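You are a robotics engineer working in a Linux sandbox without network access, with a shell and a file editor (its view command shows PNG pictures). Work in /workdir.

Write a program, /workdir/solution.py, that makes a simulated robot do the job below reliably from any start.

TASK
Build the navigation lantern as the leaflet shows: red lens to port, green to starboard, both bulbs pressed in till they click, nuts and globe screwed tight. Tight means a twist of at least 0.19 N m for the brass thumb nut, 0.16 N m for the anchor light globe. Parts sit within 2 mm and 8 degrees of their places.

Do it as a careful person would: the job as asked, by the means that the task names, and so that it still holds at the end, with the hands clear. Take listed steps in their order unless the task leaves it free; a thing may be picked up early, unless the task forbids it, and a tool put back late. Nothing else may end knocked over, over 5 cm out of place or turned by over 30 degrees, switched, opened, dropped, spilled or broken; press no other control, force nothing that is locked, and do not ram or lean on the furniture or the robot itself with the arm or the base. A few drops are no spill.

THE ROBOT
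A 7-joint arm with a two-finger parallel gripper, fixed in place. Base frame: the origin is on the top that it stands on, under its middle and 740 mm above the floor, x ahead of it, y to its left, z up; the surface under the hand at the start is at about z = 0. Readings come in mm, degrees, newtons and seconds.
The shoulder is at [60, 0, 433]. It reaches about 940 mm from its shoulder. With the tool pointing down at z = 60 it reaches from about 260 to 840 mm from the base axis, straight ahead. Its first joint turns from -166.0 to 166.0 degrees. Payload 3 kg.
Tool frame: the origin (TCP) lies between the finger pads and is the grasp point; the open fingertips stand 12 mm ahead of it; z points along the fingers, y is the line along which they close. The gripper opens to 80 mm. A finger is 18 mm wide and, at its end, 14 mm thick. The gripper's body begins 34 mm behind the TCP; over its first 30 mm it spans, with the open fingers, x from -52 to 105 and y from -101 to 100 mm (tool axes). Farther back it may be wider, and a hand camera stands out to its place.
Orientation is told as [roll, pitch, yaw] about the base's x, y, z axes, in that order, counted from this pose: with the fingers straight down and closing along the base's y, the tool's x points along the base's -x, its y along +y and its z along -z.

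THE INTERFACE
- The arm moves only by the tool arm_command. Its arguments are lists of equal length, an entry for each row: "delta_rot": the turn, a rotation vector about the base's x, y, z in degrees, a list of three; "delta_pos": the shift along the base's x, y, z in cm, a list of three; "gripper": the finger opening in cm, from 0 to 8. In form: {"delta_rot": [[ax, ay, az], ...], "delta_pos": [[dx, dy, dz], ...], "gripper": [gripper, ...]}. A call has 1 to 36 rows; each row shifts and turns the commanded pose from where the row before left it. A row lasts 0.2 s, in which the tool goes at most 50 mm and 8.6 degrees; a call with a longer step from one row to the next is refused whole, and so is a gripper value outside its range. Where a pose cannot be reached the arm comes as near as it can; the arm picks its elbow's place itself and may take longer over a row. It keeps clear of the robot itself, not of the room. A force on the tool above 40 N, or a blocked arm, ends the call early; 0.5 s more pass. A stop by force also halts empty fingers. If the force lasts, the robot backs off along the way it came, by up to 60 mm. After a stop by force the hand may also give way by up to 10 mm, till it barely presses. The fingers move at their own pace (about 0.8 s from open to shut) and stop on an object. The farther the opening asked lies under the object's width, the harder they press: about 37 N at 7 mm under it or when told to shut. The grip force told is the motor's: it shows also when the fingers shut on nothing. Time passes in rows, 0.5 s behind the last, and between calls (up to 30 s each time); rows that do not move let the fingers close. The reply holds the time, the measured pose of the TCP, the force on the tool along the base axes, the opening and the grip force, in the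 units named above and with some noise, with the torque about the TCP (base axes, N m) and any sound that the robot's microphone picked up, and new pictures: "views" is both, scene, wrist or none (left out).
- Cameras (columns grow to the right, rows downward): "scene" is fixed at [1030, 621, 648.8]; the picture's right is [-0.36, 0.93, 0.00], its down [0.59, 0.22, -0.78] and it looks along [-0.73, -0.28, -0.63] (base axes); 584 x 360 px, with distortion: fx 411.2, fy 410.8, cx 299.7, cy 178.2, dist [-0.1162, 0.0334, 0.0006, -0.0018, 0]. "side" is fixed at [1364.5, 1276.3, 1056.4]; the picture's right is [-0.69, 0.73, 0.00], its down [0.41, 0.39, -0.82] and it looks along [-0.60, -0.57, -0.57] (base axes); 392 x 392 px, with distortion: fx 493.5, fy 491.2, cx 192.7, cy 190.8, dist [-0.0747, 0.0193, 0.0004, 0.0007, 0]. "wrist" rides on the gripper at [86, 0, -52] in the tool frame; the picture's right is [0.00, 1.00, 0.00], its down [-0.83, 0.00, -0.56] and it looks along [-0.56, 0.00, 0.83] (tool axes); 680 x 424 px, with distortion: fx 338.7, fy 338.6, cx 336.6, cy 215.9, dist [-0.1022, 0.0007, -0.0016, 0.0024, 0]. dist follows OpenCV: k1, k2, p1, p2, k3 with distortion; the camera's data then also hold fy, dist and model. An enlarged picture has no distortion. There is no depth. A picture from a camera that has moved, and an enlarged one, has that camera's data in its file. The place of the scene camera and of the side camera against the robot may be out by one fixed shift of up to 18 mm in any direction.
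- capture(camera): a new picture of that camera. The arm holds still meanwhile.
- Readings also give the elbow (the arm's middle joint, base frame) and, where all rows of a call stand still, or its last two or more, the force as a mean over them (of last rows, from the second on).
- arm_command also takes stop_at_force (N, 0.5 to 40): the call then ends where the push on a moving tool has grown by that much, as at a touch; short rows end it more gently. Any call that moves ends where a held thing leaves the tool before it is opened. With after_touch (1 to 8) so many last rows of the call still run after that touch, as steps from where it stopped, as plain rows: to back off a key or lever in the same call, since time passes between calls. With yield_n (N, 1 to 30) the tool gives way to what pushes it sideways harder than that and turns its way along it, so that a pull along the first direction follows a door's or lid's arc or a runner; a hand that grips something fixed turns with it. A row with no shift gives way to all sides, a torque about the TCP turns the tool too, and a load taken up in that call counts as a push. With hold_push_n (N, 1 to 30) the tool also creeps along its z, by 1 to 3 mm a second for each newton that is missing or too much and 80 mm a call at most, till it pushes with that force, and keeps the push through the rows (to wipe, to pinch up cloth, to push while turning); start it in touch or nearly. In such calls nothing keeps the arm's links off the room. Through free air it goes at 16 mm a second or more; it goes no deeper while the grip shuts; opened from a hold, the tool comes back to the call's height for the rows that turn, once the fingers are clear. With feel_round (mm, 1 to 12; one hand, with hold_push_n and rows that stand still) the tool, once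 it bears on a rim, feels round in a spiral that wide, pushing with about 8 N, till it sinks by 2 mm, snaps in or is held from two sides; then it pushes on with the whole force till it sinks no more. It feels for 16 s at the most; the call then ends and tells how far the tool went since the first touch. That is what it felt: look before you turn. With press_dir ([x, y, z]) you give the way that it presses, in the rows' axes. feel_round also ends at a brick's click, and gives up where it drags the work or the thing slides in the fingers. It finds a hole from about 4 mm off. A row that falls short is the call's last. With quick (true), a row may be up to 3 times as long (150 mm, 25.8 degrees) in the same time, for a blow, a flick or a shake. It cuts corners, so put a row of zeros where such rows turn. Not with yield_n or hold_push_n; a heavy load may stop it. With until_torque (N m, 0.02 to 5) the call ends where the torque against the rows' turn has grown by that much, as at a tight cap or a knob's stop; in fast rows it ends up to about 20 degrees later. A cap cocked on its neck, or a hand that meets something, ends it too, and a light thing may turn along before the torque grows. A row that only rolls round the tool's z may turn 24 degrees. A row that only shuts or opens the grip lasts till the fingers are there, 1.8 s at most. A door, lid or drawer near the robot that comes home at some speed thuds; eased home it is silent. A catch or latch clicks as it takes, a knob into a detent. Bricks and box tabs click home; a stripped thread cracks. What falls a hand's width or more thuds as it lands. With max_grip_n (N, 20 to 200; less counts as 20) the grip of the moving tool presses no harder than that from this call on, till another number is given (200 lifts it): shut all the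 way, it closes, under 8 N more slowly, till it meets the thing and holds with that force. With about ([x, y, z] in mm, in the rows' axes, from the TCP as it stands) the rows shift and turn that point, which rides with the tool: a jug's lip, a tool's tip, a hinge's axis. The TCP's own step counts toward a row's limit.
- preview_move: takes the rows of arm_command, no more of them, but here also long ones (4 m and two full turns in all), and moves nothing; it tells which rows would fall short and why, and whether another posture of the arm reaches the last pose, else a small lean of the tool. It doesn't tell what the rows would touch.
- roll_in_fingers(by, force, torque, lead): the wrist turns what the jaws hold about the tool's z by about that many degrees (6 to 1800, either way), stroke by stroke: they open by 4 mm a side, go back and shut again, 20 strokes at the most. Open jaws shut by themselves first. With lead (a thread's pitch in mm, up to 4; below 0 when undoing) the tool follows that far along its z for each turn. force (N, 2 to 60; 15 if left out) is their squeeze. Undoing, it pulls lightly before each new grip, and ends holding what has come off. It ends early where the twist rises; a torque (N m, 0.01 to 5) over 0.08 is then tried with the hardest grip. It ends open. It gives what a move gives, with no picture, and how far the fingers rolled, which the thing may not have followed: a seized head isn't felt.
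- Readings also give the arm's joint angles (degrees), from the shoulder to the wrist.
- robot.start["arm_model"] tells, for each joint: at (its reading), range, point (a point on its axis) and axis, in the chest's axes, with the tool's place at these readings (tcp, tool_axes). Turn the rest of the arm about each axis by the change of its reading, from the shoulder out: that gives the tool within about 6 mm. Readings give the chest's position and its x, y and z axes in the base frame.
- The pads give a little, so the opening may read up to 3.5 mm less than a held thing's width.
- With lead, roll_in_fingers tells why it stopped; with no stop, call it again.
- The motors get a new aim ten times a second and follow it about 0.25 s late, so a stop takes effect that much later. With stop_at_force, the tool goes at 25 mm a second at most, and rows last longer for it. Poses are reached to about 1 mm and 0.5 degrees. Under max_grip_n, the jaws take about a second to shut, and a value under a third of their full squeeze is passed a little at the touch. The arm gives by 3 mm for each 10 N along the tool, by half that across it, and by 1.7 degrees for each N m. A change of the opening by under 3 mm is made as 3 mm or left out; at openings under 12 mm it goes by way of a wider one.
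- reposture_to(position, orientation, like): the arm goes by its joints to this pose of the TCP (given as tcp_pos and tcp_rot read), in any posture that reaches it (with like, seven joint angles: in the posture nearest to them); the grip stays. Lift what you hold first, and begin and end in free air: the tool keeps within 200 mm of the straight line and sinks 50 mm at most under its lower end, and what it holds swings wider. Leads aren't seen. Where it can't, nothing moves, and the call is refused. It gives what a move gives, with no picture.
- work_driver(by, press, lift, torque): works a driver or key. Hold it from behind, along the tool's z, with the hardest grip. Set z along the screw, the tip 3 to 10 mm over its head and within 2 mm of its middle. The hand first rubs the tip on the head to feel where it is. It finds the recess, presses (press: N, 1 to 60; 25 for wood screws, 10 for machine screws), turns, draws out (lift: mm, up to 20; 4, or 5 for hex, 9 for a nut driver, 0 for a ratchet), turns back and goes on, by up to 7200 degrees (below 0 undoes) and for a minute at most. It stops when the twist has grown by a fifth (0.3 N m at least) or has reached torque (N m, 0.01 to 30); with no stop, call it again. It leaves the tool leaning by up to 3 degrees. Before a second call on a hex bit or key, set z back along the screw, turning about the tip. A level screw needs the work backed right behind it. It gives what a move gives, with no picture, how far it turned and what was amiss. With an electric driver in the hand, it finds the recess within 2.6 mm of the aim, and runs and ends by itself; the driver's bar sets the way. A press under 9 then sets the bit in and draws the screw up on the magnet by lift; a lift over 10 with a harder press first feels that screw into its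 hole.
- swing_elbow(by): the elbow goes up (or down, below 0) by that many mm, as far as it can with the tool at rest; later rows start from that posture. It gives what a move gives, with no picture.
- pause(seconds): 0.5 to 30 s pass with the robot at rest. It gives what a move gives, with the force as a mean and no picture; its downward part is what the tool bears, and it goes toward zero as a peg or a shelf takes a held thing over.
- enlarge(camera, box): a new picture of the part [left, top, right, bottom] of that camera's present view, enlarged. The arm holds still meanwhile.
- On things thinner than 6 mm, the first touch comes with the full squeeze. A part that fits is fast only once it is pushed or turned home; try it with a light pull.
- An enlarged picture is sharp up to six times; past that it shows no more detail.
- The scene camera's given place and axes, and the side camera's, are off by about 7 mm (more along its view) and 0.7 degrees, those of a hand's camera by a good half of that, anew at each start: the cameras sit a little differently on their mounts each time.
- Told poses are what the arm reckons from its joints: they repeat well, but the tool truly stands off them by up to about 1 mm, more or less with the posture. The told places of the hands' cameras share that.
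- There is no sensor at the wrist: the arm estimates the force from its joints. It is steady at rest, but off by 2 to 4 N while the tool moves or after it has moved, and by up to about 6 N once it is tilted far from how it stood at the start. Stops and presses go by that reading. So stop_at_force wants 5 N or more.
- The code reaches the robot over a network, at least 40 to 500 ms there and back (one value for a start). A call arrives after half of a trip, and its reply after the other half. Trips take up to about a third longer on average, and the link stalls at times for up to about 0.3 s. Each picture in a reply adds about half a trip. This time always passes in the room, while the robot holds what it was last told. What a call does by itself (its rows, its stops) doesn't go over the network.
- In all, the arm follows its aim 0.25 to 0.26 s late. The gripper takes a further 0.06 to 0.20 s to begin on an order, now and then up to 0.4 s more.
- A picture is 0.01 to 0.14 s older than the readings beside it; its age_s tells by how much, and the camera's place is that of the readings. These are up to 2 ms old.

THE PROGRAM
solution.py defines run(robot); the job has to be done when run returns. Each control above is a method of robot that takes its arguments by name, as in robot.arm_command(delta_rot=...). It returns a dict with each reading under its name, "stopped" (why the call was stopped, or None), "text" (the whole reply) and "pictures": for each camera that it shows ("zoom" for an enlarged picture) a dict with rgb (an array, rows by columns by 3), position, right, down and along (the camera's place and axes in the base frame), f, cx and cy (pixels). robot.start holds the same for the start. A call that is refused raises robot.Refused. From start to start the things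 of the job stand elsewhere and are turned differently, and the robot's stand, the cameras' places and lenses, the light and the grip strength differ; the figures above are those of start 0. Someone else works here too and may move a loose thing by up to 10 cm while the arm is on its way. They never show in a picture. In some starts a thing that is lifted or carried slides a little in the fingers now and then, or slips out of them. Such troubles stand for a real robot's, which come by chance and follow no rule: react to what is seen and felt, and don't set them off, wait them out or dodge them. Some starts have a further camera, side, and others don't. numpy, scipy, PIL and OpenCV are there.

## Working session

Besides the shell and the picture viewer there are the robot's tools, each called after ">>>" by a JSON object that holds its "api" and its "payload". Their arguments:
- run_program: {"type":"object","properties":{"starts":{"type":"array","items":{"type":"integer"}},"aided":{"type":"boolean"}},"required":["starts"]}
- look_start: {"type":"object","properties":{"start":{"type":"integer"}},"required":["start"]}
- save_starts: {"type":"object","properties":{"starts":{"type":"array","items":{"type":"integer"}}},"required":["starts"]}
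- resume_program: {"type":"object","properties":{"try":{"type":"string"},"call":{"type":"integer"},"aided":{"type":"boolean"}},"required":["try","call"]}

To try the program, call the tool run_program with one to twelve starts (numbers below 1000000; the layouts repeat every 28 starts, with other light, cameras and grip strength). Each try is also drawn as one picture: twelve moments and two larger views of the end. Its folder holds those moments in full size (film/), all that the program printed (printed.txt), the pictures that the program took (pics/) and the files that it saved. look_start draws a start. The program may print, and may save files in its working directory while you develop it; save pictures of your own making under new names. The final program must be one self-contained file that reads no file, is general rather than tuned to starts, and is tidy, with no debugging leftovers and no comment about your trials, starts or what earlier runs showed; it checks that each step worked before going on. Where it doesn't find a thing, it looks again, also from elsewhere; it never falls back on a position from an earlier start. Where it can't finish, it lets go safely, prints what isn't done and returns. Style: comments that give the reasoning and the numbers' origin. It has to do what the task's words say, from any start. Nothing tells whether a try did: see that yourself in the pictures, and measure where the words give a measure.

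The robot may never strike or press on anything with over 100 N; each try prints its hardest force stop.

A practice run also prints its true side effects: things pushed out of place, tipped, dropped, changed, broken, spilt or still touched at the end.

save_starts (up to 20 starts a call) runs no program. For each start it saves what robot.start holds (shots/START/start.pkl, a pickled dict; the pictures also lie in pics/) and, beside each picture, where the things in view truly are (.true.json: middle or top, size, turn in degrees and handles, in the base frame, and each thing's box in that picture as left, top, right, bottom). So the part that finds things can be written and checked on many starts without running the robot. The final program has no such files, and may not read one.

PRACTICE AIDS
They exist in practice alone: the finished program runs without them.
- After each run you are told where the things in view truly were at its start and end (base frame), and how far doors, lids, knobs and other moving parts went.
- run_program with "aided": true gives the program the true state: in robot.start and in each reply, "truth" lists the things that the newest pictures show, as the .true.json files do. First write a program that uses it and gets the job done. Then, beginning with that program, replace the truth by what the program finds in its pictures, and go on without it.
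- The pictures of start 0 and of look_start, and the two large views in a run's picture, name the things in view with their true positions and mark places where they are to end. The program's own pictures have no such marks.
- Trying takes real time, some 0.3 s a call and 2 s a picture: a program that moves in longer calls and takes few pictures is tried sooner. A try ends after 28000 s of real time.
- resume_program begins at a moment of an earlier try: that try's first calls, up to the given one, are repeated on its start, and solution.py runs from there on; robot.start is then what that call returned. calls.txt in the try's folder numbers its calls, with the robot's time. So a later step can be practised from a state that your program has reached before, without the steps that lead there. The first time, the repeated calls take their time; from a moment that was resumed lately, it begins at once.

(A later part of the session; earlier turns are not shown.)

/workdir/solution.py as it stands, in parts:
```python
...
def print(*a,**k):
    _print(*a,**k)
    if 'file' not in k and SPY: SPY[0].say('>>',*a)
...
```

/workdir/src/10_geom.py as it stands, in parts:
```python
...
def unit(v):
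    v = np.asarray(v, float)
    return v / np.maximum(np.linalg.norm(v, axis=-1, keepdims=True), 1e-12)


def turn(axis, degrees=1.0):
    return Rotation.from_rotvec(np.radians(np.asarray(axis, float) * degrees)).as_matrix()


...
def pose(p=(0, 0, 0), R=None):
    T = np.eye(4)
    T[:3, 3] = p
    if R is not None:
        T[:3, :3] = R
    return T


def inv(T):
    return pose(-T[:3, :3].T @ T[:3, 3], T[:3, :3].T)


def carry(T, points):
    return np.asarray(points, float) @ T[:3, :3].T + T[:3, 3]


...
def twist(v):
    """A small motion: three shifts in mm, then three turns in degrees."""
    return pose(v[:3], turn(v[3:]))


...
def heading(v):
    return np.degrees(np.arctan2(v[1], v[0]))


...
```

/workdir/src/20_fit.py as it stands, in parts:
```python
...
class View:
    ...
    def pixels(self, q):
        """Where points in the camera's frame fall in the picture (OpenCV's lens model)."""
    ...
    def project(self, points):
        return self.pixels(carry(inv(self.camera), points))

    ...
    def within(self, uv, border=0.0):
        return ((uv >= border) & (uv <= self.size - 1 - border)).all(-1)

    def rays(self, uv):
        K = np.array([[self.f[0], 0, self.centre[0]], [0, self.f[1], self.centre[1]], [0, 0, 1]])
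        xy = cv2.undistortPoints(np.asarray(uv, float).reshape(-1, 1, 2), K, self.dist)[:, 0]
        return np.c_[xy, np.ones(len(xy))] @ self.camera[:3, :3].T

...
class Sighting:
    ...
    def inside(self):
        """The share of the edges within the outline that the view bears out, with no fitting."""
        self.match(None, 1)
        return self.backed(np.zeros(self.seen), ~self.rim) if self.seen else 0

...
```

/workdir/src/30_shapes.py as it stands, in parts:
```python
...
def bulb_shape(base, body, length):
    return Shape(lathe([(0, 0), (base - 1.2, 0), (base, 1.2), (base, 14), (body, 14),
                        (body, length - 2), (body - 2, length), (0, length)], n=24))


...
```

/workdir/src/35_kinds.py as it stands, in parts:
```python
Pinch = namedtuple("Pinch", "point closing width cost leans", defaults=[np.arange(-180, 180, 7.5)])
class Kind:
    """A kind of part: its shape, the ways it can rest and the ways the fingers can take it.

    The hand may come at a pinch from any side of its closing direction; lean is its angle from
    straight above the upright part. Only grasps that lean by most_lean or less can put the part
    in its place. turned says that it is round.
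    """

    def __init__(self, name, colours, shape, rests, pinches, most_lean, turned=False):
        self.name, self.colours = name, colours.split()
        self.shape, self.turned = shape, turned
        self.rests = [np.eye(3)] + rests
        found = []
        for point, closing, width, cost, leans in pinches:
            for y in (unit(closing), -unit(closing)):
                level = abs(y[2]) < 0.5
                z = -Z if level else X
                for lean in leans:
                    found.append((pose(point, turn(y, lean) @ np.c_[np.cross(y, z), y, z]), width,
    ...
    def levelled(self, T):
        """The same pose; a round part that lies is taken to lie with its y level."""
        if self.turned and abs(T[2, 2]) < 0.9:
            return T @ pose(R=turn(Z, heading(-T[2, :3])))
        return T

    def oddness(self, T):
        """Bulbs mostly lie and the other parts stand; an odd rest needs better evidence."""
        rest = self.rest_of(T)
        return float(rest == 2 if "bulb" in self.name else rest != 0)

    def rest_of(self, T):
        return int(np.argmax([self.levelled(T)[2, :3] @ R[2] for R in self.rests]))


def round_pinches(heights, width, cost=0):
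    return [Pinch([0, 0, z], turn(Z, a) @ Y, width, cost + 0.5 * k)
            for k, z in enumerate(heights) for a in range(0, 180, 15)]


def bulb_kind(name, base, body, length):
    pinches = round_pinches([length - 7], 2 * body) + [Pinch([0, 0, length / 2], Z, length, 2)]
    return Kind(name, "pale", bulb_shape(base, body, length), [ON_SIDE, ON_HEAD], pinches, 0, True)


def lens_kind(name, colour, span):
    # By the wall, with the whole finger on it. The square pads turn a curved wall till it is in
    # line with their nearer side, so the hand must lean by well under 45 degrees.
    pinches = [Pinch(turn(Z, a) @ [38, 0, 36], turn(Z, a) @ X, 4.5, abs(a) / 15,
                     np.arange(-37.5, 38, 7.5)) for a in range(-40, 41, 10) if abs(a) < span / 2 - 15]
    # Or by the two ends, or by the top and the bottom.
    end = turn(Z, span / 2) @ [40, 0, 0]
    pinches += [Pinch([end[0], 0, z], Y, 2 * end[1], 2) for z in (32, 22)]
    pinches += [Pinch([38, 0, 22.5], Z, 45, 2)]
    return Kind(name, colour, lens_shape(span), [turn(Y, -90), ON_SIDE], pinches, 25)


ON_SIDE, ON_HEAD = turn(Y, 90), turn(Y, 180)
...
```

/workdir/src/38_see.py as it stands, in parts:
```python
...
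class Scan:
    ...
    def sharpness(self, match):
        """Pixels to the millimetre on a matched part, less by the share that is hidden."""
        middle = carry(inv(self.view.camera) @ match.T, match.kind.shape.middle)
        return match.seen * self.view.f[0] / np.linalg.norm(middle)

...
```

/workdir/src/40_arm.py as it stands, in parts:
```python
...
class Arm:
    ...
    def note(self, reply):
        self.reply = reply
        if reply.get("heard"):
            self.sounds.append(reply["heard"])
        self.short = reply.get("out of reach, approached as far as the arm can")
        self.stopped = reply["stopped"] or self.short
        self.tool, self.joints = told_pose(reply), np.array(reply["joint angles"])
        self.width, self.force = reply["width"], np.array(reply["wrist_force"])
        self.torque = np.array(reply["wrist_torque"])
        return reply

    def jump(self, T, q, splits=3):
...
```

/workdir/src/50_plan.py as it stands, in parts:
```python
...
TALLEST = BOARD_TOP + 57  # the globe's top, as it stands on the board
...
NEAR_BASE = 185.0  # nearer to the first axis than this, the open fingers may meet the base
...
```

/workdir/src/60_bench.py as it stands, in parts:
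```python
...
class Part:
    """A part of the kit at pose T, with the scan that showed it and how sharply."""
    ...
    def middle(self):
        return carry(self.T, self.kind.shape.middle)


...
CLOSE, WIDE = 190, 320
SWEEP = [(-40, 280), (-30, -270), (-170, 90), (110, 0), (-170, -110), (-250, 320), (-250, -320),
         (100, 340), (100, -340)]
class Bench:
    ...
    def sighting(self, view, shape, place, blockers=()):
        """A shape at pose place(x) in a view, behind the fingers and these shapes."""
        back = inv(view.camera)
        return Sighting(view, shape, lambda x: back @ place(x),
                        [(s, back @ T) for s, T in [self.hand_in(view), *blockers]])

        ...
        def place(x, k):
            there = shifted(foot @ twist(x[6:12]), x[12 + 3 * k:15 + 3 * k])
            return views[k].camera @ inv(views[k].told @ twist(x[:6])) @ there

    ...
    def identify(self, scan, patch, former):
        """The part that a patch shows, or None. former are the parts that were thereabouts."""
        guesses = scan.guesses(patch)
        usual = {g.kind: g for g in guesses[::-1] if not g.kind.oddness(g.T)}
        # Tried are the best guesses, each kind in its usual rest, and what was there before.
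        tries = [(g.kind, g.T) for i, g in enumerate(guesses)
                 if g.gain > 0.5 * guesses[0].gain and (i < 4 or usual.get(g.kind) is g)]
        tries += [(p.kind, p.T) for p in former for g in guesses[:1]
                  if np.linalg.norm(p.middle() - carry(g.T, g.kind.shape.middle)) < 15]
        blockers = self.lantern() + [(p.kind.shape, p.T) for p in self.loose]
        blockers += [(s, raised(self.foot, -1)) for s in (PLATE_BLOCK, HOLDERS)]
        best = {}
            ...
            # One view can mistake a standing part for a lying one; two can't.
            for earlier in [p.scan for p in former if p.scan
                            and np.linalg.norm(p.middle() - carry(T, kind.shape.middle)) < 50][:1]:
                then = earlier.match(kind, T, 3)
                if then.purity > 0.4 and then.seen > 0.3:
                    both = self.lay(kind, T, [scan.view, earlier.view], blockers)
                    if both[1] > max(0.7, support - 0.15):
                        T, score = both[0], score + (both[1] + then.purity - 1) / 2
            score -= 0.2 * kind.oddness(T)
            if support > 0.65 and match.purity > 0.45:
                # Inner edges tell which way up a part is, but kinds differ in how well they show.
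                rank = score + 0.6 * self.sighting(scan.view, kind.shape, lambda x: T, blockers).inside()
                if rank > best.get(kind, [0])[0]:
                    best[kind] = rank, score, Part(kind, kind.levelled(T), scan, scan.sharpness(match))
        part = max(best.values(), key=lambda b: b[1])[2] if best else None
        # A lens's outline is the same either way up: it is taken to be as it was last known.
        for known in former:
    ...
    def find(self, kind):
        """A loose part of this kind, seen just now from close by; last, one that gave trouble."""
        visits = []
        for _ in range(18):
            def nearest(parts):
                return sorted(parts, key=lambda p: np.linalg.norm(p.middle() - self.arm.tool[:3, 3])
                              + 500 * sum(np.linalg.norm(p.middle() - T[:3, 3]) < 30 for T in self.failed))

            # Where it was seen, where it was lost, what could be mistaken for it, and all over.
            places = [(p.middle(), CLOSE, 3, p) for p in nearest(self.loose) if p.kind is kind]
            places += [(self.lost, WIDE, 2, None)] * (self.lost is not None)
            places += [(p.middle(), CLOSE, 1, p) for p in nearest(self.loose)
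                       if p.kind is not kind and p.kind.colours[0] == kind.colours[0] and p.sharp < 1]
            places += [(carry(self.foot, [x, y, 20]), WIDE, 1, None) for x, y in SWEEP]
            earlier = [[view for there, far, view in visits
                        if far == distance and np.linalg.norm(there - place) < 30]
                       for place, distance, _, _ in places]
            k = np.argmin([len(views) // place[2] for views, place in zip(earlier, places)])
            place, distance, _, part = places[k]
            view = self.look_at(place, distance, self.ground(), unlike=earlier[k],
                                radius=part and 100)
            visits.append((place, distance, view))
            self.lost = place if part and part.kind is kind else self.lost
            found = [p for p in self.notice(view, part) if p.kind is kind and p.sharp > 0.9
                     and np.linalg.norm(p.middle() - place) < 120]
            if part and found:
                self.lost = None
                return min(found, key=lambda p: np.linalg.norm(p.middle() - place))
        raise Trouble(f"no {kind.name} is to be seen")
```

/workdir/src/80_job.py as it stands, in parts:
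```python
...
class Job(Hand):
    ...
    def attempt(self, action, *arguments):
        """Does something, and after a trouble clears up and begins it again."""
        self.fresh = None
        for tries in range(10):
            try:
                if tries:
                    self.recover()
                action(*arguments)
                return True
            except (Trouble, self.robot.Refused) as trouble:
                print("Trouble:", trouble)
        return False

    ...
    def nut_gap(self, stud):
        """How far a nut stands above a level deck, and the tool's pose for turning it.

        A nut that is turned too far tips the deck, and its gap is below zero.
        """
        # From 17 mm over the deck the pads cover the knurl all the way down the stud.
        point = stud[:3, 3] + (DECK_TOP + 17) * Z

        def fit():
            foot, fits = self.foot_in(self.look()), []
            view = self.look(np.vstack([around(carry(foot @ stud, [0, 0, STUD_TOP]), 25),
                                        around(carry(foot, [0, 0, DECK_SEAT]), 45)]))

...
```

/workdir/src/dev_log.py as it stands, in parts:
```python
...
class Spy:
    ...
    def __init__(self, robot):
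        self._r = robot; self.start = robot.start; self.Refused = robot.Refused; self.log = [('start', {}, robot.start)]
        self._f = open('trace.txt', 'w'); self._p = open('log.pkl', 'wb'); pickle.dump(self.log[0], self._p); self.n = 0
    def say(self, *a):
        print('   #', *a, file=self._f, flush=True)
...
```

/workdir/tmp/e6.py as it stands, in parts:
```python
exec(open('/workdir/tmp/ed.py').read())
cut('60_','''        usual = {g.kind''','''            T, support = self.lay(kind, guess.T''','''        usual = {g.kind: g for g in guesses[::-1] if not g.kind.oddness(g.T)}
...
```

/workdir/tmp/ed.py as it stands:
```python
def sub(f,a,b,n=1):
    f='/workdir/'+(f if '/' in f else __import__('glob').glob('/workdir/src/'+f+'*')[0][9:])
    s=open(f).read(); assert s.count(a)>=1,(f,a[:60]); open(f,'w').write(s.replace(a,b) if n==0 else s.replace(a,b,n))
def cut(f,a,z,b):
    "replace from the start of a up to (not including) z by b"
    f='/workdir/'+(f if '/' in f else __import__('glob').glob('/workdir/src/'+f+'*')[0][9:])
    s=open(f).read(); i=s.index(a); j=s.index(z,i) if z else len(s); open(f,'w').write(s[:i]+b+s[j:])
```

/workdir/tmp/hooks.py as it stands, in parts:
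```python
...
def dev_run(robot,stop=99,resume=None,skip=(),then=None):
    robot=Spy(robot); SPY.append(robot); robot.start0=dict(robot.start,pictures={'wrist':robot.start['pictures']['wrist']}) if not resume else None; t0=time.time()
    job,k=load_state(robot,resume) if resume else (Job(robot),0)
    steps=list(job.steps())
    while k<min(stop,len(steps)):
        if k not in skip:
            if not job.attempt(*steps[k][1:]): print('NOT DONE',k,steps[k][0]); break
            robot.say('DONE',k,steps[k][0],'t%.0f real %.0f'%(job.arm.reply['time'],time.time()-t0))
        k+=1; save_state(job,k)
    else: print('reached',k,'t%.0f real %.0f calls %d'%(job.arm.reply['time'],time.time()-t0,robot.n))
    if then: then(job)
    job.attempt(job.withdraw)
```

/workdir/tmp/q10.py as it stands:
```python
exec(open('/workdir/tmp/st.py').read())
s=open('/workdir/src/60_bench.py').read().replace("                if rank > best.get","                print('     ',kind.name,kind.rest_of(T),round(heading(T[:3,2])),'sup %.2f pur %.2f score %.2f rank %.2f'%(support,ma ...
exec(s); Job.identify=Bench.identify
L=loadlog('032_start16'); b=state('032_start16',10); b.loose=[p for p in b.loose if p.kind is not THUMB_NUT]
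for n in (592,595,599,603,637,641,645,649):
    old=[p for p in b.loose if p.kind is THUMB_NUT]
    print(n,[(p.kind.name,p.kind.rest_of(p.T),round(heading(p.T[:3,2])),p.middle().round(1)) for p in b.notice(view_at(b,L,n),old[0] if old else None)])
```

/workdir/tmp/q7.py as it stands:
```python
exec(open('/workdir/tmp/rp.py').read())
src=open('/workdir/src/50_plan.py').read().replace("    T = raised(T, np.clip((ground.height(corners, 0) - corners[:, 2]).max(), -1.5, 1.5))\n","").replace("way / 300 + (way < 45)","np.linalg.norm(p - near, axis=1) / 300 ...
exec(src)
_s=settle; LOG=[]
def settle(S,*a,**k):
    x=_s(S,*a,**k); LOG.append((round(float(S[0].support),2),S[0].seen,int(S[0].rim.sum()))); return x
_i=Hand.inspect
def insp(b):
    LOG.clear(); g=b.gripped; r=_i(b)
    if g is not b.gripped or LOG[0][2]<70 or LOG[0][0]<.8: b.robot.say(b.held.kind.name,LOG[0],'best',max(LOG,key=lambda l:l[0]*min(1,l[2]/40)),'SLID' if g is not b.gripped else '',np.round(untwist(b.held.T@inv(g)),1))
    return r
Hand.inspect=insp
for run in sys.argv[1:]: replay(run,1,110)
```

```bash
cd /workdir; cat build.py; cat src/10_geom.py; sed -n 1,60p src/20_fit.py; sed -n 1,63p src/38_see.py; awk 'length>100{print FILENAME":"FNR": "length}' src/[0-9]*.py
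```

```text
import sys,glob
# python build.py -> final; python build.py "dev_run(robot, stop=3)" -> dev build
main=sys.argv[1] if len(sys.argv)>1 else None
files=sorted(glob.glob('/workdir/src/[0-9]*.py'))
if main: files+=['/workdir/src/dev_log.py','/workdir/tmp/hooks.py']+sys.argv[2:]
text='\n\n\n'.join(open(f).read().strip('\n') for f in files)+'\n'
if main: text+='def run(robot):\n    '+main+'\n'
open('/workdir/solution.py','w').write(text); compile(text,'solution.py','exec')
print(len(text.split('\n')),'lines')
import copy
import itertools
from collections import namedtuple

import cv2
import numpy as np
from scipy.ndimage import gaussian_filter1d
from scipy.spatial.transform import Rotation

# ---------------------------------------------------------------------------------------------
# Poses (4 x 4, millimetres) and shapes
# ---------------------------------------------------------------------------------------------

X, Y, Z = np.eye(3)
FINGERS_DOWN = np.diag([-1.0, 1.0, -1.0])


def unit(v):
    v = np.asarray(v, float)
    return v / np.maximum(np.linalg.norm(v, axis=-1, keepdims=True), 1e-12)


def turn(axis, degrees=1.0):
    return Rotation.from_rotvec(np.radians(np.asarray(axis, float) * degrees)).as_matrix()


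def rotvec(R):
    return np.degrees(Rotation.from_matrix(R[:3, :3]).as_rotvec())


def pose(p=(0, 0, 0), R=None):
    T = np.eye(4)
    T[:3, 3] = p
    if R is not None:
        T[:3, :3] = R
    return T


def inv(T):
    return pose(-T[:3, :3].T @ T[:3, 3], T[:3, :3].T)


def carry(T, points):
    return np.asarray(points, float) @ T[:3, :3].T + T[:3, 3]


def shifted(T, by):
    return pose(T[:3, 3] + by, T[:3, :3])


def twist(v):
    """A small motion: three shifts in mm, then three turns in degrees."""
    return pose(v[:3], turn(v[3:]))


def untwist(T):
    return np.r_[T[:3, 3], rotvec(T)]


def angle(a, b):
    return np.degrees(np.arccos(np.clip(np.dot(unit(a), unit(b)), -1, 1)))


def heading(v):
    return np.degrees(np.arctan2(v[1], v[0]))


def wrap(degrees):
    return (degrees + 180) % 360 - 180


def prism(outline, z0, z1):
    """The faces of an upright prism on a convex, anticlockwise outline."""
    low = [(x, y, z0) for x, y in outline]
    high = [(x, y, z1) for x, y in outline]
    sides = [[low[i - 1], low[i], high[i], high[i - 1]] for i in range(len(low))]
    return [np.array(f, float) for f in sides + [high, low[::-1]]]


def block(x0, x1, y0, y1, z0, z1):
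    return prism([(x0, y0), (x1, y0), (x1, y1), (x0, y1)], z0, z1)


def lathe(profile, span=360.0, n=32):
    """The faces made by turning a closed, anticlockwise (radius, height) profile about z."""
    a = np.radians(np.linspace(-span / 2, span / 2, n + 1))
    rings = [np.c_[r * np.cos(a), r * np.sin(a), np.full(n + 1, z)] for r, z in profile]
    faces = []
    for k in range(len(profile)):
        u, v = rings[k - 1], rings[k]
        if profile[k - 1][0] == 0 and profile[k][0] == 0:
            continue
        if profile[k - 1][0] == 0:
            faces.append(v[:0:-1])
        elif profile[k][0] == 0:
            faces.append(u[:-1])
        else:
            faces += [np.array([u[i], u[i + 1], v[i + 1], v[i]]) for i in range(n)]
    if span < 360:
        faces += [np.array([r[0] for r in rings]), np.array([r[-1] for r in rings[::-1]])]
    return faces


def moved(faces, T):
    return [carry(T, f) for f in faces]


class Shape:
    """A solid of convex faces, with the edges that a camera could see of it."""

    def __init__(self, faces):
        self.faces = faces
        self.normals = unit([np.cross(f, np.roll(f, -1, 0)).sum(0) for f in faces])
        self.triangles = np.array([f[[0, i, i + 1]] for f in faces for i in range(1, len(f) - 1)])
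        self.corners = np.unique(np.round(np.vstack(faces), 4), axis=0)
        self.middle = (self.corners.min(0) + self.corners.max(0)) / 2
        self.radius = np.linalg.norm(self.corners - self.middle, axis=1).max()
        waiting, edges = {}, []
        for k, f in enumerate(faces):
            keys = [tuple(np.round(p, 3) + 0.0) for p in f]
            for i in range(len(f)):
                other = waiting.pop((keys[i], keys[i - 1]), None)
                if other is None:
                    waiting[keys[i - 1], keys[i]] = k
                else:
                    edges.append((f[i - 1], f[i], self.normals[k], self.normals[other]))
        self.start, self.end, self.left, self.right = np.array(edges).transpose(1, 0, 2)
        self.crease = (self.left * self.right).sum(1) < np.cos(np.radians(40))

    def surface(self, step):
        """Points about step apart on the faces, corners and edges among them."""
        rings = []
        for f in self.faces:
            middle, run = f.mean(0), np.roll(f, -1, 0) - f
            inward = np.linalg.norm(np.cross(unit(run), f - middle), axis=1).min()
            outline = np.vstack([np.linspace(p, p + d, int(np.linalg.norm(d) / step) + 2)
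                                 for p, d in zip(f, run)])
            rings += [middle + s * (outline - middle) for s in np.arange(1, 0, -step / inward)]
        points = np.vstack([self.corners] + rings)
        first = np.unique(np.round(points / step * 1.5), axis=0, return_index=True)[1]
        return points[first].astype(np.float32)


# ---------------------------------------------------------------------------------------------
# Fitting shapes to the edges in pictures
# ---------------------------------------------------------------------------------------------

class View:
    """A picture, and the pose of the camera that took it."""

    def __init__(self, picture, width=80.0):
        self.rgb = np.ascontiguousarray(picture["rgb"][..., :3])
        self.size = np.array(self.rgb.shape[1::-1])
        self.f = np.array([picture["f"], picture.get("fy", picture["f"])])
        self.centre = np.array([picture["cx"], picture["cy"]])
        self.dist = np.array(picture.get("dist", np.zeros(5)), float)
        axes = np.c_[picture["right"], picture["down"], picture["along"]]
        self.told = pose(picture["position"], Rotation.from_matrix(axes).as_matrix())
        self.camera = self.told
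        self.tool, self.width = None, width
        self.smooth = cv2.GaussianBlur(self.rgb.astype(np.float32), (0, 0), 0.7)

    def pixels(self, q):
        """Where points in the camera's frame fall in the picture (OpenCV's lens model)."""
        x, y = (q[..., i] / np.maximum(q[..., 2], 1.0) for i in (0, 1))
        if self.dist.any():
            k1, k2, p1, p2, k3 = self.dist[:5]
            r2 = np.minimum(x * x + y * y, 2.5)
            k = 1 + r2 * (k1 + r2 * (k2 + r2 * k3))
            x, y = (x * k + 2 * p1 * x * y + p2 * (r2 + 2 * x * x),
                    y * k + 2 * p2 * x * y + p1 * (r2 + 2 * y * y))
        return np.stack([x, y], -1) * self.f + self.centre

    def project(self, points):
        return self.pixels(carry(inv(self.camera), points))

    def nearer(self, T, shape, by):
        """A shape's pose moved toward the camera. Glare and blur make a shape look larger or
        smaller, and so nearer or farther, than it is: a fit leaves that to an unknown of its own.
        """
        return shifted(T, by * unit(self.camera[:3, 3] - carry(T, shape.middle)))

    def within(self, uv, border=0.0):
        return ((uv >= border) & (uv <= self.size - 1 - border)).all(-1)

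    def rays(self, uv):
        K = np.array([[self.f[0], 0, self.centre[0]], [0, self.f[1], self.centre[1]], [0, 0, 1]])
        xy = cv2.undistortPoints(np.asarray(uv, float).reshape(-1, 1, 2), K, self.dist)[:, 0]
        return np.c_[xy, np.ones(len(xy))] @ self.camera[:3, :3].T

    def on_level(self, uv, z):
        """The points at height z that these pixels show."""
        d, eye = self.rays(uv), self.camera[:3, 3]
        return eye + d * ((z - eye[2]) / np.minimum(d[:, 2], -1e-3))[:, None]

    def sample(self, uv, image=None):
        uv = np.asarray(uv, np.float32)
        return cv2.remap(self.smooth if image is None else image, uv[..., 0], uv[..., 1],
                         cv2.INTER_LINEAR, borderMode=cv2.BORDER_REPLICATE)

    def mask(self, shape, T):
# ---------------------------------------------------------------------------------------------
# Finding things by their colours
# ---------------------------------------------------------------------------------------------

def ramp(v, zero, one):
    return np.clip((v - zero) / (one - zero), 0, 1)


def find_foot(view):
    """The likeliest pose of the foot in a view, and how well it fits: 1 is perfect.

    Seen from above it is a black disc on a white plate with a red and a green label, on khaki.
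    """
    red, green, blue = np.log(view.smooth + 4).transpose(2, 0, 1)
    warm, cool = red - green, blue - green
    khaki = ramp(abs(warm - 0.08), 0.13, 0.07) * ramp(abs(cool + 0.22), 0.13, 0.07)
    white = ramp(abs(warm), 0.15, 0.08) * ramp(abs(cool), 0.16, 0.1) * ramp(green, 4.6, 5.0)
    ticks = np.arange(-900, 900, 5.0)
    grid = np.stack(np.meshgrid(ticks, ticks), -1)

    def from_above(picture, z):
        q = carry(inv(view.camera), np.dstack([grid, np.full(grid.shape[:2], z)]))
        uv = view.pixels(q)
        return np.float32(view.sample(uv, picture) * (view.within(uv) & (q[..., 2] > 50)))

    maps = [from_above(white, PLATE_TOP), from_above(khaki, BOARD_TOP),
            from_above(ramp(green, 4.6, 4.2), RIM),
            from_above(ramp(warm, 0.25, 0.45) * ramp(cool, -0.35, -0.2), PLATE_TOP),
            from_above(ramp(warm, -0.1, -0.25) * ramp(cool, 0.05, -0.05), PLATE_TOP)]
    near = grid[150:211, 150:211]
    best = (0, None)
    for yaw in range(0, 360, 6):
        x, y = (near @ turn(Z, yaw)[:2, :2]).transpose(2, 0, 1)
        r, out = np.hypot(x, y), np.maximum(abs(x) - 85, abs(y) - 100)
        port, starboard = ((abs(x + 51) < 10) & (abs(y - side) < 21) for side in (75, -75))
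        areas = [(out < 0) & (r > 60) & ~port & ~starboard, (out > 5) & (out < 30), r < 45,
                 port, starboard]
        score = np.mean([cv2.filter2D(m, -1, np.float32(a / a.sum())) for m, a in zip(maps, areas)], 0)
        if score.max() > best[0]:
            best = (score.max(), pose([*grid.reshape(-1, 2)[score.argmax()], 0], turn(Z, yaw)))
    return best


def ribs_at_ends(view, T, hiding):
    """How ribbed a lens at pose T looks near its bottom and near its top; zeros if it is hidden.

    The ribs on its outer face end 10 mm from its bottom, but only 5.5 mm from its top.
    """
    heights = np.arange(2, 43.1, 0.25)
    normals = turn(np.outer(np.arange(-40, 41, 2), Z)) @ X
    q = carry(inv(view.camera) @ T, 40 * normals[:, None] + heights[:, None] * Z)
    uv = view.pixels(q)
    clear = (normals @ unit(carry(inv(T), view.camera[:3, 3]) - [40, 0, 22]) > 0.4) & view.within(uv).all(1)
    for shape, U in hiding:
        hidden = covered(q[:, ::20].reshape(-1, 3), carry(inv(view.camera) @ U, shape.triangles))
        clear &= ~hidden.reshape(len(q), -1).any(1)
    if clear.sum() < 8:
        return 0, 0
    shade = view.sample(uv[clear]).mean(0)
    ripple = np.linalg.norm(shade - gaussian_filter1d(shade, 5, axis=0), axis=1)
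    return tuple(ripple[abs(heights - z) < 1.6].mean() for z in (7, 38))


src/20_fit.py:167: 101
src/35_kinds.py:47: 102
src/35_kinds.py:83: 102
src/35_kinds.py:103: 101
src/38_see.py:38: 103
src/38_see.py:53: 108
src/38_see.py:182: 105
src/50_plan.py:154: 107
src/60_bench.py:100: 103
src/60_bench.py:157: 102
src/60_bench.py:195: 101
src/60_bench.py:287: 105
src/60_bench.py:289: 103
src/60_bench.py:343: 107
src/60_bench.py:349: 102
```

```bash
cd /workdir; grep -ohE "heard: [a-z ,]+" runs/03[12]*/trace.txt | sort | uniq -c; python build.py >/dev/null; python - <<'E'
import re,ast
s=open('/workdir/solution.py').read(); t=ast.parse(s)
names=[n.name for n in ast.walk(t) if isinstance(n,(ast.FunctionDef,ast.ClassDef))]+[x.id for n in t.body if isinstance(n,ast.Assign) for tt in n.targets for x in ast.walk(tt) if isinstance(x,ast.Name)]
print([n for n in names if len(re.findall(r'\b'+n+r'\b',s))<2])
attrs={n.attr for n in ast.walk(t) if isinstance(n,ast.Attribute) and isinstance(n.ctx,ast.Store)}-{n.attr for n in ast.walk(t) if isinstance(n,ast.Attribute) and isinstance(n.ctx,ast.Load)}
print(attrs); print(len(re.findall(r'\.rays\(',s)),len(re.findall(r'on_level',s)))
E
python -m pyflakes solution.py 2>&1 | head; awk 'length>100{print FILENAME":"FNR": "$0}' src/[0-9]*.py
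```

```text
     21 heard: snap 
['project', 'on_level']
{'reply', 'torque'}
1 1
python3.13: No module named pyflakes
src/20_fit.py:167:         return ((self.view.pixels(carry(self.place(x), self.points)) - self.uv) * self.normal).sum(1)
src/35_kinds.py:47:         """The pose of such a part, turned by R, that touches this level with its middle over x, y."""
src/35_kinds.py:83:                      np.arange(-37.5, 38, 7.5)) for a in range(-40, 41, 10) if abs(a) < span / 2 - 15]
src/35_kinds.py:103: THUMB_NUT = Kind("nut", "brass", NUT, [ON_SIDE, ON_HEAD], round_pinches([15, 10, 19], 24.6), 0, True)
src/38_see.py:38:         score = np.mean([cv2.filter2D(m, -1, np.float32(a / a.sum())) for m, a in zip(maps, areas)], 0)
src/38_see.py:53:     clear = (normals @ unit(carry(inv(T), view.camera[:3, 3]) - [40, 0, 22]) > 0.4) & view.within(uv).all(1)
src/38_see.py:182:         ray = np.r_[columns.mean() + self.CORNER[0], rows.mean() + self.CORNER[1], self.LEVEL] - self.eye
src/50_plan.py:154:     away = np.minimum(rise, T[2, 3] + rise - TALLEST - 15).clip(0, max(0, NEAR_BASE - np.linalg.norm(out)))
src/60_bench.py:100:     def look_at(self, target, distance, ground, leans=(0, 15, 34), unlike=(), radius=None, side=0 * Z):
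src/60_bench.py:157:         The far plate alone leaves a shift of the camera open against a turn; the near pads settle it.
src/60_bench.py:195:                 self.foot = pose(turn(Z, heading(arm.tool[:3, 3]) + 50 * (-1) ** tries * (tries + 1))
src/60_bench.py:287:                 rank = score + 0.6 * self.sighting(scan.view, kind.shape, lambda x: T, blockers).inside()
src/60_bench.py:289:                     best[kind] = rank, score, Part(kind, kind.levelled(T), scan, scan.sharpness(match))
src/60_bench.py:343:                               + 500 * sum(np.linalg.norm(p.middle() - T[:3, 3]) < 30 for T in self.failed))
src/60_bench.py:349:                        if p.kind is not kind and p.kind.colours[0] == kind.colours[0] and p.sharp < 1]
```

```bash
cd /workdir; sed -n 94,112p src/60_bench.py; cat > tmp/e7.py <<'E'
exec(open('/workdir/tmp/ed.py').read())
sub('10_','import copy\n','''"""Builds the navigation lantern in the order of its leaflet.

All parts are found by their colours in pictures from the hand's camera, and then measured by
laying the edges of their known shapes on those of the pictures. A part that lies where, or how,
it can't be taken for its place is first set down otherwise. Each part is looked at in the fingers
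and again in its place; the bulbs have to click, and the nuts and the globe to resist the twist.
A step that fails is cleared up after and begun again.

Lengths are in millimetres, angles in degrees and forces in newtons.
"""

import copy
''')
sub('10_','# Poses (4 x 4, millimetres) and shapes','# Poses (4 x 4 matrices) and shapes')
cut('20_','    def project(','    def nearer','')
cut('20_','    def rays(','    def sample','')
sub('20_','''        return ((self.view.pixels(carry(self.place(x), self.points)) - self.uv) * self.normal).sum(1)''',
'''        uv = self.view.pixels(carry(self.place(x), self.points))
        return ((uv - self.uv) * self.normal).sum(1)''')
sub('35_','"""The pose of such a part, turned by R, that touches this level with its middle over x, y."""','"""The pose, turned by R, in which it touches this level with its middle over x, y."""')
sub('35_','''    pinches = [Pinch(turn(Z, a) @ [38, 0, 36], turn(Z, a) @ X, 4.5, abs(a) / 15,
                     np.arange(-37.5, 38, 7.5)) for a in range(-40, 41, 10) if abs(a) < span / 2 - 15]''','''    leans = np.arange(-37.5, 38, 7.5)
    pinches = [Pinch(turn(Z, a) @ [38, 0, 36], turn(Z, a) @ X, 4.5, abs(a) / 15, leans)
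               for a in range(-40, 41, 10) if abs(a) < span / 2 - 15]''')
sub('35_','''[ON_SIDE, ON_HEAD], round_pinches([15, 10, 19], 24.6), 0, True)''','''[ON_SIDE, ON_HEAD],
                 round_pinches([15, 10, 19], 24.6), 0, True)''')
sub('35_','''    in its place. turned says that it is round.
    """

    def __init__(self, name, colours, shape, rests, pinches, most_lean, turned=False):
        self.name, self.colours = name, colours.split()
        self.shape, self.turned = shape, turned''','''    in its place. turned says that it is round; usual are the rests in which it is mostly found.
    """

    def __init__(self, name, colours, shape, rests, pinches, most_lean, turned=False, usual=(0,)):
        self.name, self.colours = name, colours.split()
        self.shape, self.turned, self.usual = shape, turned, usual''')
cut('35_','    def oddness','    def rest_of','''    def is_odd(self, T):
        return self.rest_of(T) not in self.usual

''')
sub('35_','''    return Kind(name, "pale", bulb_shape(base, body, length), [ON_SIDE, ON_HEAD], pinches, 0, True)''','''    return Kind(name, "pale", bulb_shape(base, body, length), [ON_SIDE, ON_HEAD], pinches, 0, True,
                usual=(0, 1))''')
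sub('60_','g.kind.oddness(g.T)','g.kind.is_odd(g.T)')
sub('60_','score -= 0.2 * kind.oddness(T)','score -= 0.2 * kind.is_odd(T)  # an odd rest needs better evidence')
sub('38_','''        score = np.mean([cv2.filter2D(m, -1, np.float32(a / a.sum())) for m, a in zip(maps, areas)], 0)''','''        score = np.mean([cv2.filter2D(m, -1, np.float32(a / a.sum()))
                         for m, a in zip(maps, areas)], 0)''')
sub('38_','''    clear = (normals @ unit(carry(inv(T), view.camera[:3, 3]) - [40, 0, 22]) > 0.4) & view.within(uv).all(1)''','''    to_eye = unit(carry(inv(T), view.camera[:3, 3]) - [40, 0, 22])
    clear = (normals @ to_eye > 0.4) & view.within(uv).all(1)''')
sub('38_','''        ray = np.r_[columns.mean() + self.CORNER[0], rows.mean() + self.CORNER[1], self.LEVEL] - self.eye''','''        ray = np.r_[self.CORNER + [columns.mean(), rows.mean()], self.LEVEL] - self.eye''')
sub('50_','''    away = np.minimum(rise, T[2, 3] + rise - TALLEST - 15).clip(0, max(0, NEAR_BASE - np.linalg.norm(out)))''','''    needed = max(0, NEAR_BASE - np.linalg.norm(out))
    away = np.minimum(rise, T[2, 3] + rise - TALLEST - 15).clip(0, needed)''')
sub('60_','''unlike=(), radius=None, side=0 * Z):''','''unlike=(), radius=None,
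                side=(0, 0, 0)):''')
sub('60_','The far plate alone leaves a shift of the camera open against a turn; the near pads settle it.','The far plate alone can\'t tell a shift of the camera from a turn; the near pads settle it.')
sub('60_','''                self.foot = pose(turn(Z, heading(arm.tool[:3, 3]) + 50 * (-1) ** tries * (tries + 1))
                                 @ [480, 0, 0])''','''                bearing = heading(arm.tool[:3, 3]) + 50 * (-1) ** tries * (tries + 1)
                self.foot = pose(turn(Z, bearing) @ [480, 0, 0])''')
sub('60_','''                rank = score + 0.6 * self.sighting(scan.view, kind.shape, lambda x: T, blockers).inside()
                if rank > best.get(kind, [0])[0]:
                    best[kind] = rank, score, Part(kind, kind.levelled(T), scan, scan.sharpness(match))''','''                inside = self.sighting(scan.view, kind.shape, lambda x: T, blockers).inside()
                if score + 0.6 * inside > best.get(kind, [0])[0]:
                    part = Part(kind, kind.levelled(T), scan, scan.sharpness(match))
                    best[kind] = score + 0.6 * inside, score, part''')
cut('60_','''        visits = []
        for _ in range(18):''','''            earlier = [[view''','''        def effort(part):
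            failures = sum(np.linalg.norm(part.middle() - T[:3, 3]) < 30 for T in self.failed)
            return np.linalg.norm(part.middle() - self.arm.tool[:3, 3]) + 500 * failures

        visits = []
        for _ in range(18):
            # Where it was seen, where it was lost, what could be mistaken for it, and all over:
            # for each place, the distance to look from and the looks it gets in a round.
            parts = sorted(self.loose, key=effort)
            places = [(p.middle(), CLOSE, 3, p) for p in parts if p.kind is kind]
            places += [(self.lost, WIDE, 2, None)] * (self.lost is not None)
            places += [(p.middle(), CLOSE, 1, p) for p in parts if p.kind is not kind
                       and p.kind.colours[0] == kind.colours[0] and p.sharp < 1]
            places += [(carry(self.foot, [x, y, 20]), WIDE, 1, None) for x, y in SWEEP]
''')
sub('40_','''        self.reply = reply
''','')
sub('40_','''        self.torque = np.array(reply["wrist_torque"])
        return reply
''','')
sub('80_','''        """How far a nut stands above a level deck, and the tool's pose for turning it.

        A nut that is turned too far tips the deck, and its gap is below zero.
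        """''','''        """How far a nut stands above where it would meet a level deck (below zero if it has
        tipped the deck), and the tool's pose for turning it.
        """''')
sub('80_','''            except (Trouble, self.robot.Refused) as trouble:
''','''            # A view that shows nothing of a shape leaves a fit without numbers.
            except (Trouble, self.robot.Refused, np.linalg.LinAlgError) as trouble:
''')
sub('tmp/hooks.py',"job.arm.reply['time']","robot.t",0)
sub('src/dev_log.py',"            s = ''\n","            s = ''; self.t = r.get('time', 0)\n")
sub('src/dev_log.py',"self.n = 0\n","self.n = 0; self.t = 0\n")
E
python tmp/e7.py; awk 'length>100{print FILENAME":"FNR": "$0}' src/[0-9]*.py; grep -n "arm.note\|self.note\|\.reply" src/[0-9]*.py | cut -c1-120; python tmp/q10.py | grep -v "^   "; sed -i 's/^exec(src)//; s/replay(run,1,110)/replay(run,1,330)/' tmp/q7.py; timeout 500 python tmp/q7.py 032_start22 032_start26
```

```text
        view = View(picture, self.arm.width)
        view.tool = pose(self.arm.tool[:3, 3], (view.told @ inv(self.on_tool))[:3, :3])
        view.told = view.tool @ self.on_tool
        view.camera = view.told @ self.mount
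        return view

    def look_at(self, target, distance, ground, leans=(0, 15, 34), unlike=(), radius=None, side=0 * Z):
        """Aims the camera at the target, from a given side or from the handiest new one."""
        camera = self.on_tool @ self.mount
        turns = [turn(Z, yaw) @ FINGERS_DOWN @ turn(Y, lean) @ turn(X, roll)
                 for yaw in range(0, 360, 15) for lean in leans for roll in (0, -20, 20)]
        T = np.array([pose(target - R @ carry(camera, [0, 0, distance]), R) for R in turns])
        cost, q = rate(self.chain, ground, raised(T, -20), 80)
        q, room = self.chain.solve(T, q)
        eyes = (T @ camera)[:, :3, 3]
        sight = target + unit(eyes - target)[:, None] * np.arange(45, distance, 5)[:, None]
        cost += 6 * (ground.height(sight, 14) > sight[..., 2]).any(1)
        cost += np.abs(q - self.arm.joints).max(1) / 60 + np.where(room > 2, 0, np.inf)
        cost -= 15 * unit(eyes - target) @ side
src/40_arm.py:90:        self.note(robot.start)
src/40_arm.py:105:            self.note(self.robot.reposture_to(position=T[:3, 3].tolist(),
src/40_arm.py:121:            self.note(self.robot.arm_command(
src/40_arm.py:153:        self.note(self.robot.roll_in_fingers(by=float(min(by, 1800)), lead=pitch, force=30,
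src/60_bench.py:85:        self.arm.note(self.robot.pause(seconds=0.5))
592 [('nut', 1, -60, array([557.4, 320.7,  21. ]))]
595 [('nut', 1, -60, array([559.1, 321.3,  22.2]))]
599 [('nut', 1, -60, array([558.5, 321.2,  21.7]))]
603 [('nut', 1, -60, array([559. , 321.1,  22.1]))]
637 [('nut', 1, -61, array([558.7, 321.5,  22. ]))]
641 [('nut', 1, -60, array([559.1, 320.8,  22.1]))]
645 [('nut', 1, -59, array([558.3, 320.1,  21.5]))]
649 [('nut', 1, -59, array([558.5, 320.6,  21.2]))]
032_start22 diverged at 67: arm_command for pause
   # 119 screen (0.91, 112, 11) best (0.91, 112, 11)  [-0.2  0.1 -0.2 -0.1 -0.2  0.1]
   # 249 red lens (0.95, 112, 63) best (0.95, 112, 63)  [ 0.1 -0.3 -0.1  1.1  0.2 -0.6]
032_start26 end
```

```bash
cd /workdir; rm -rf src_bak9; cp -r src src_bak9; python build.py "dev_run(robot)"
```

```text
2390 lines
```

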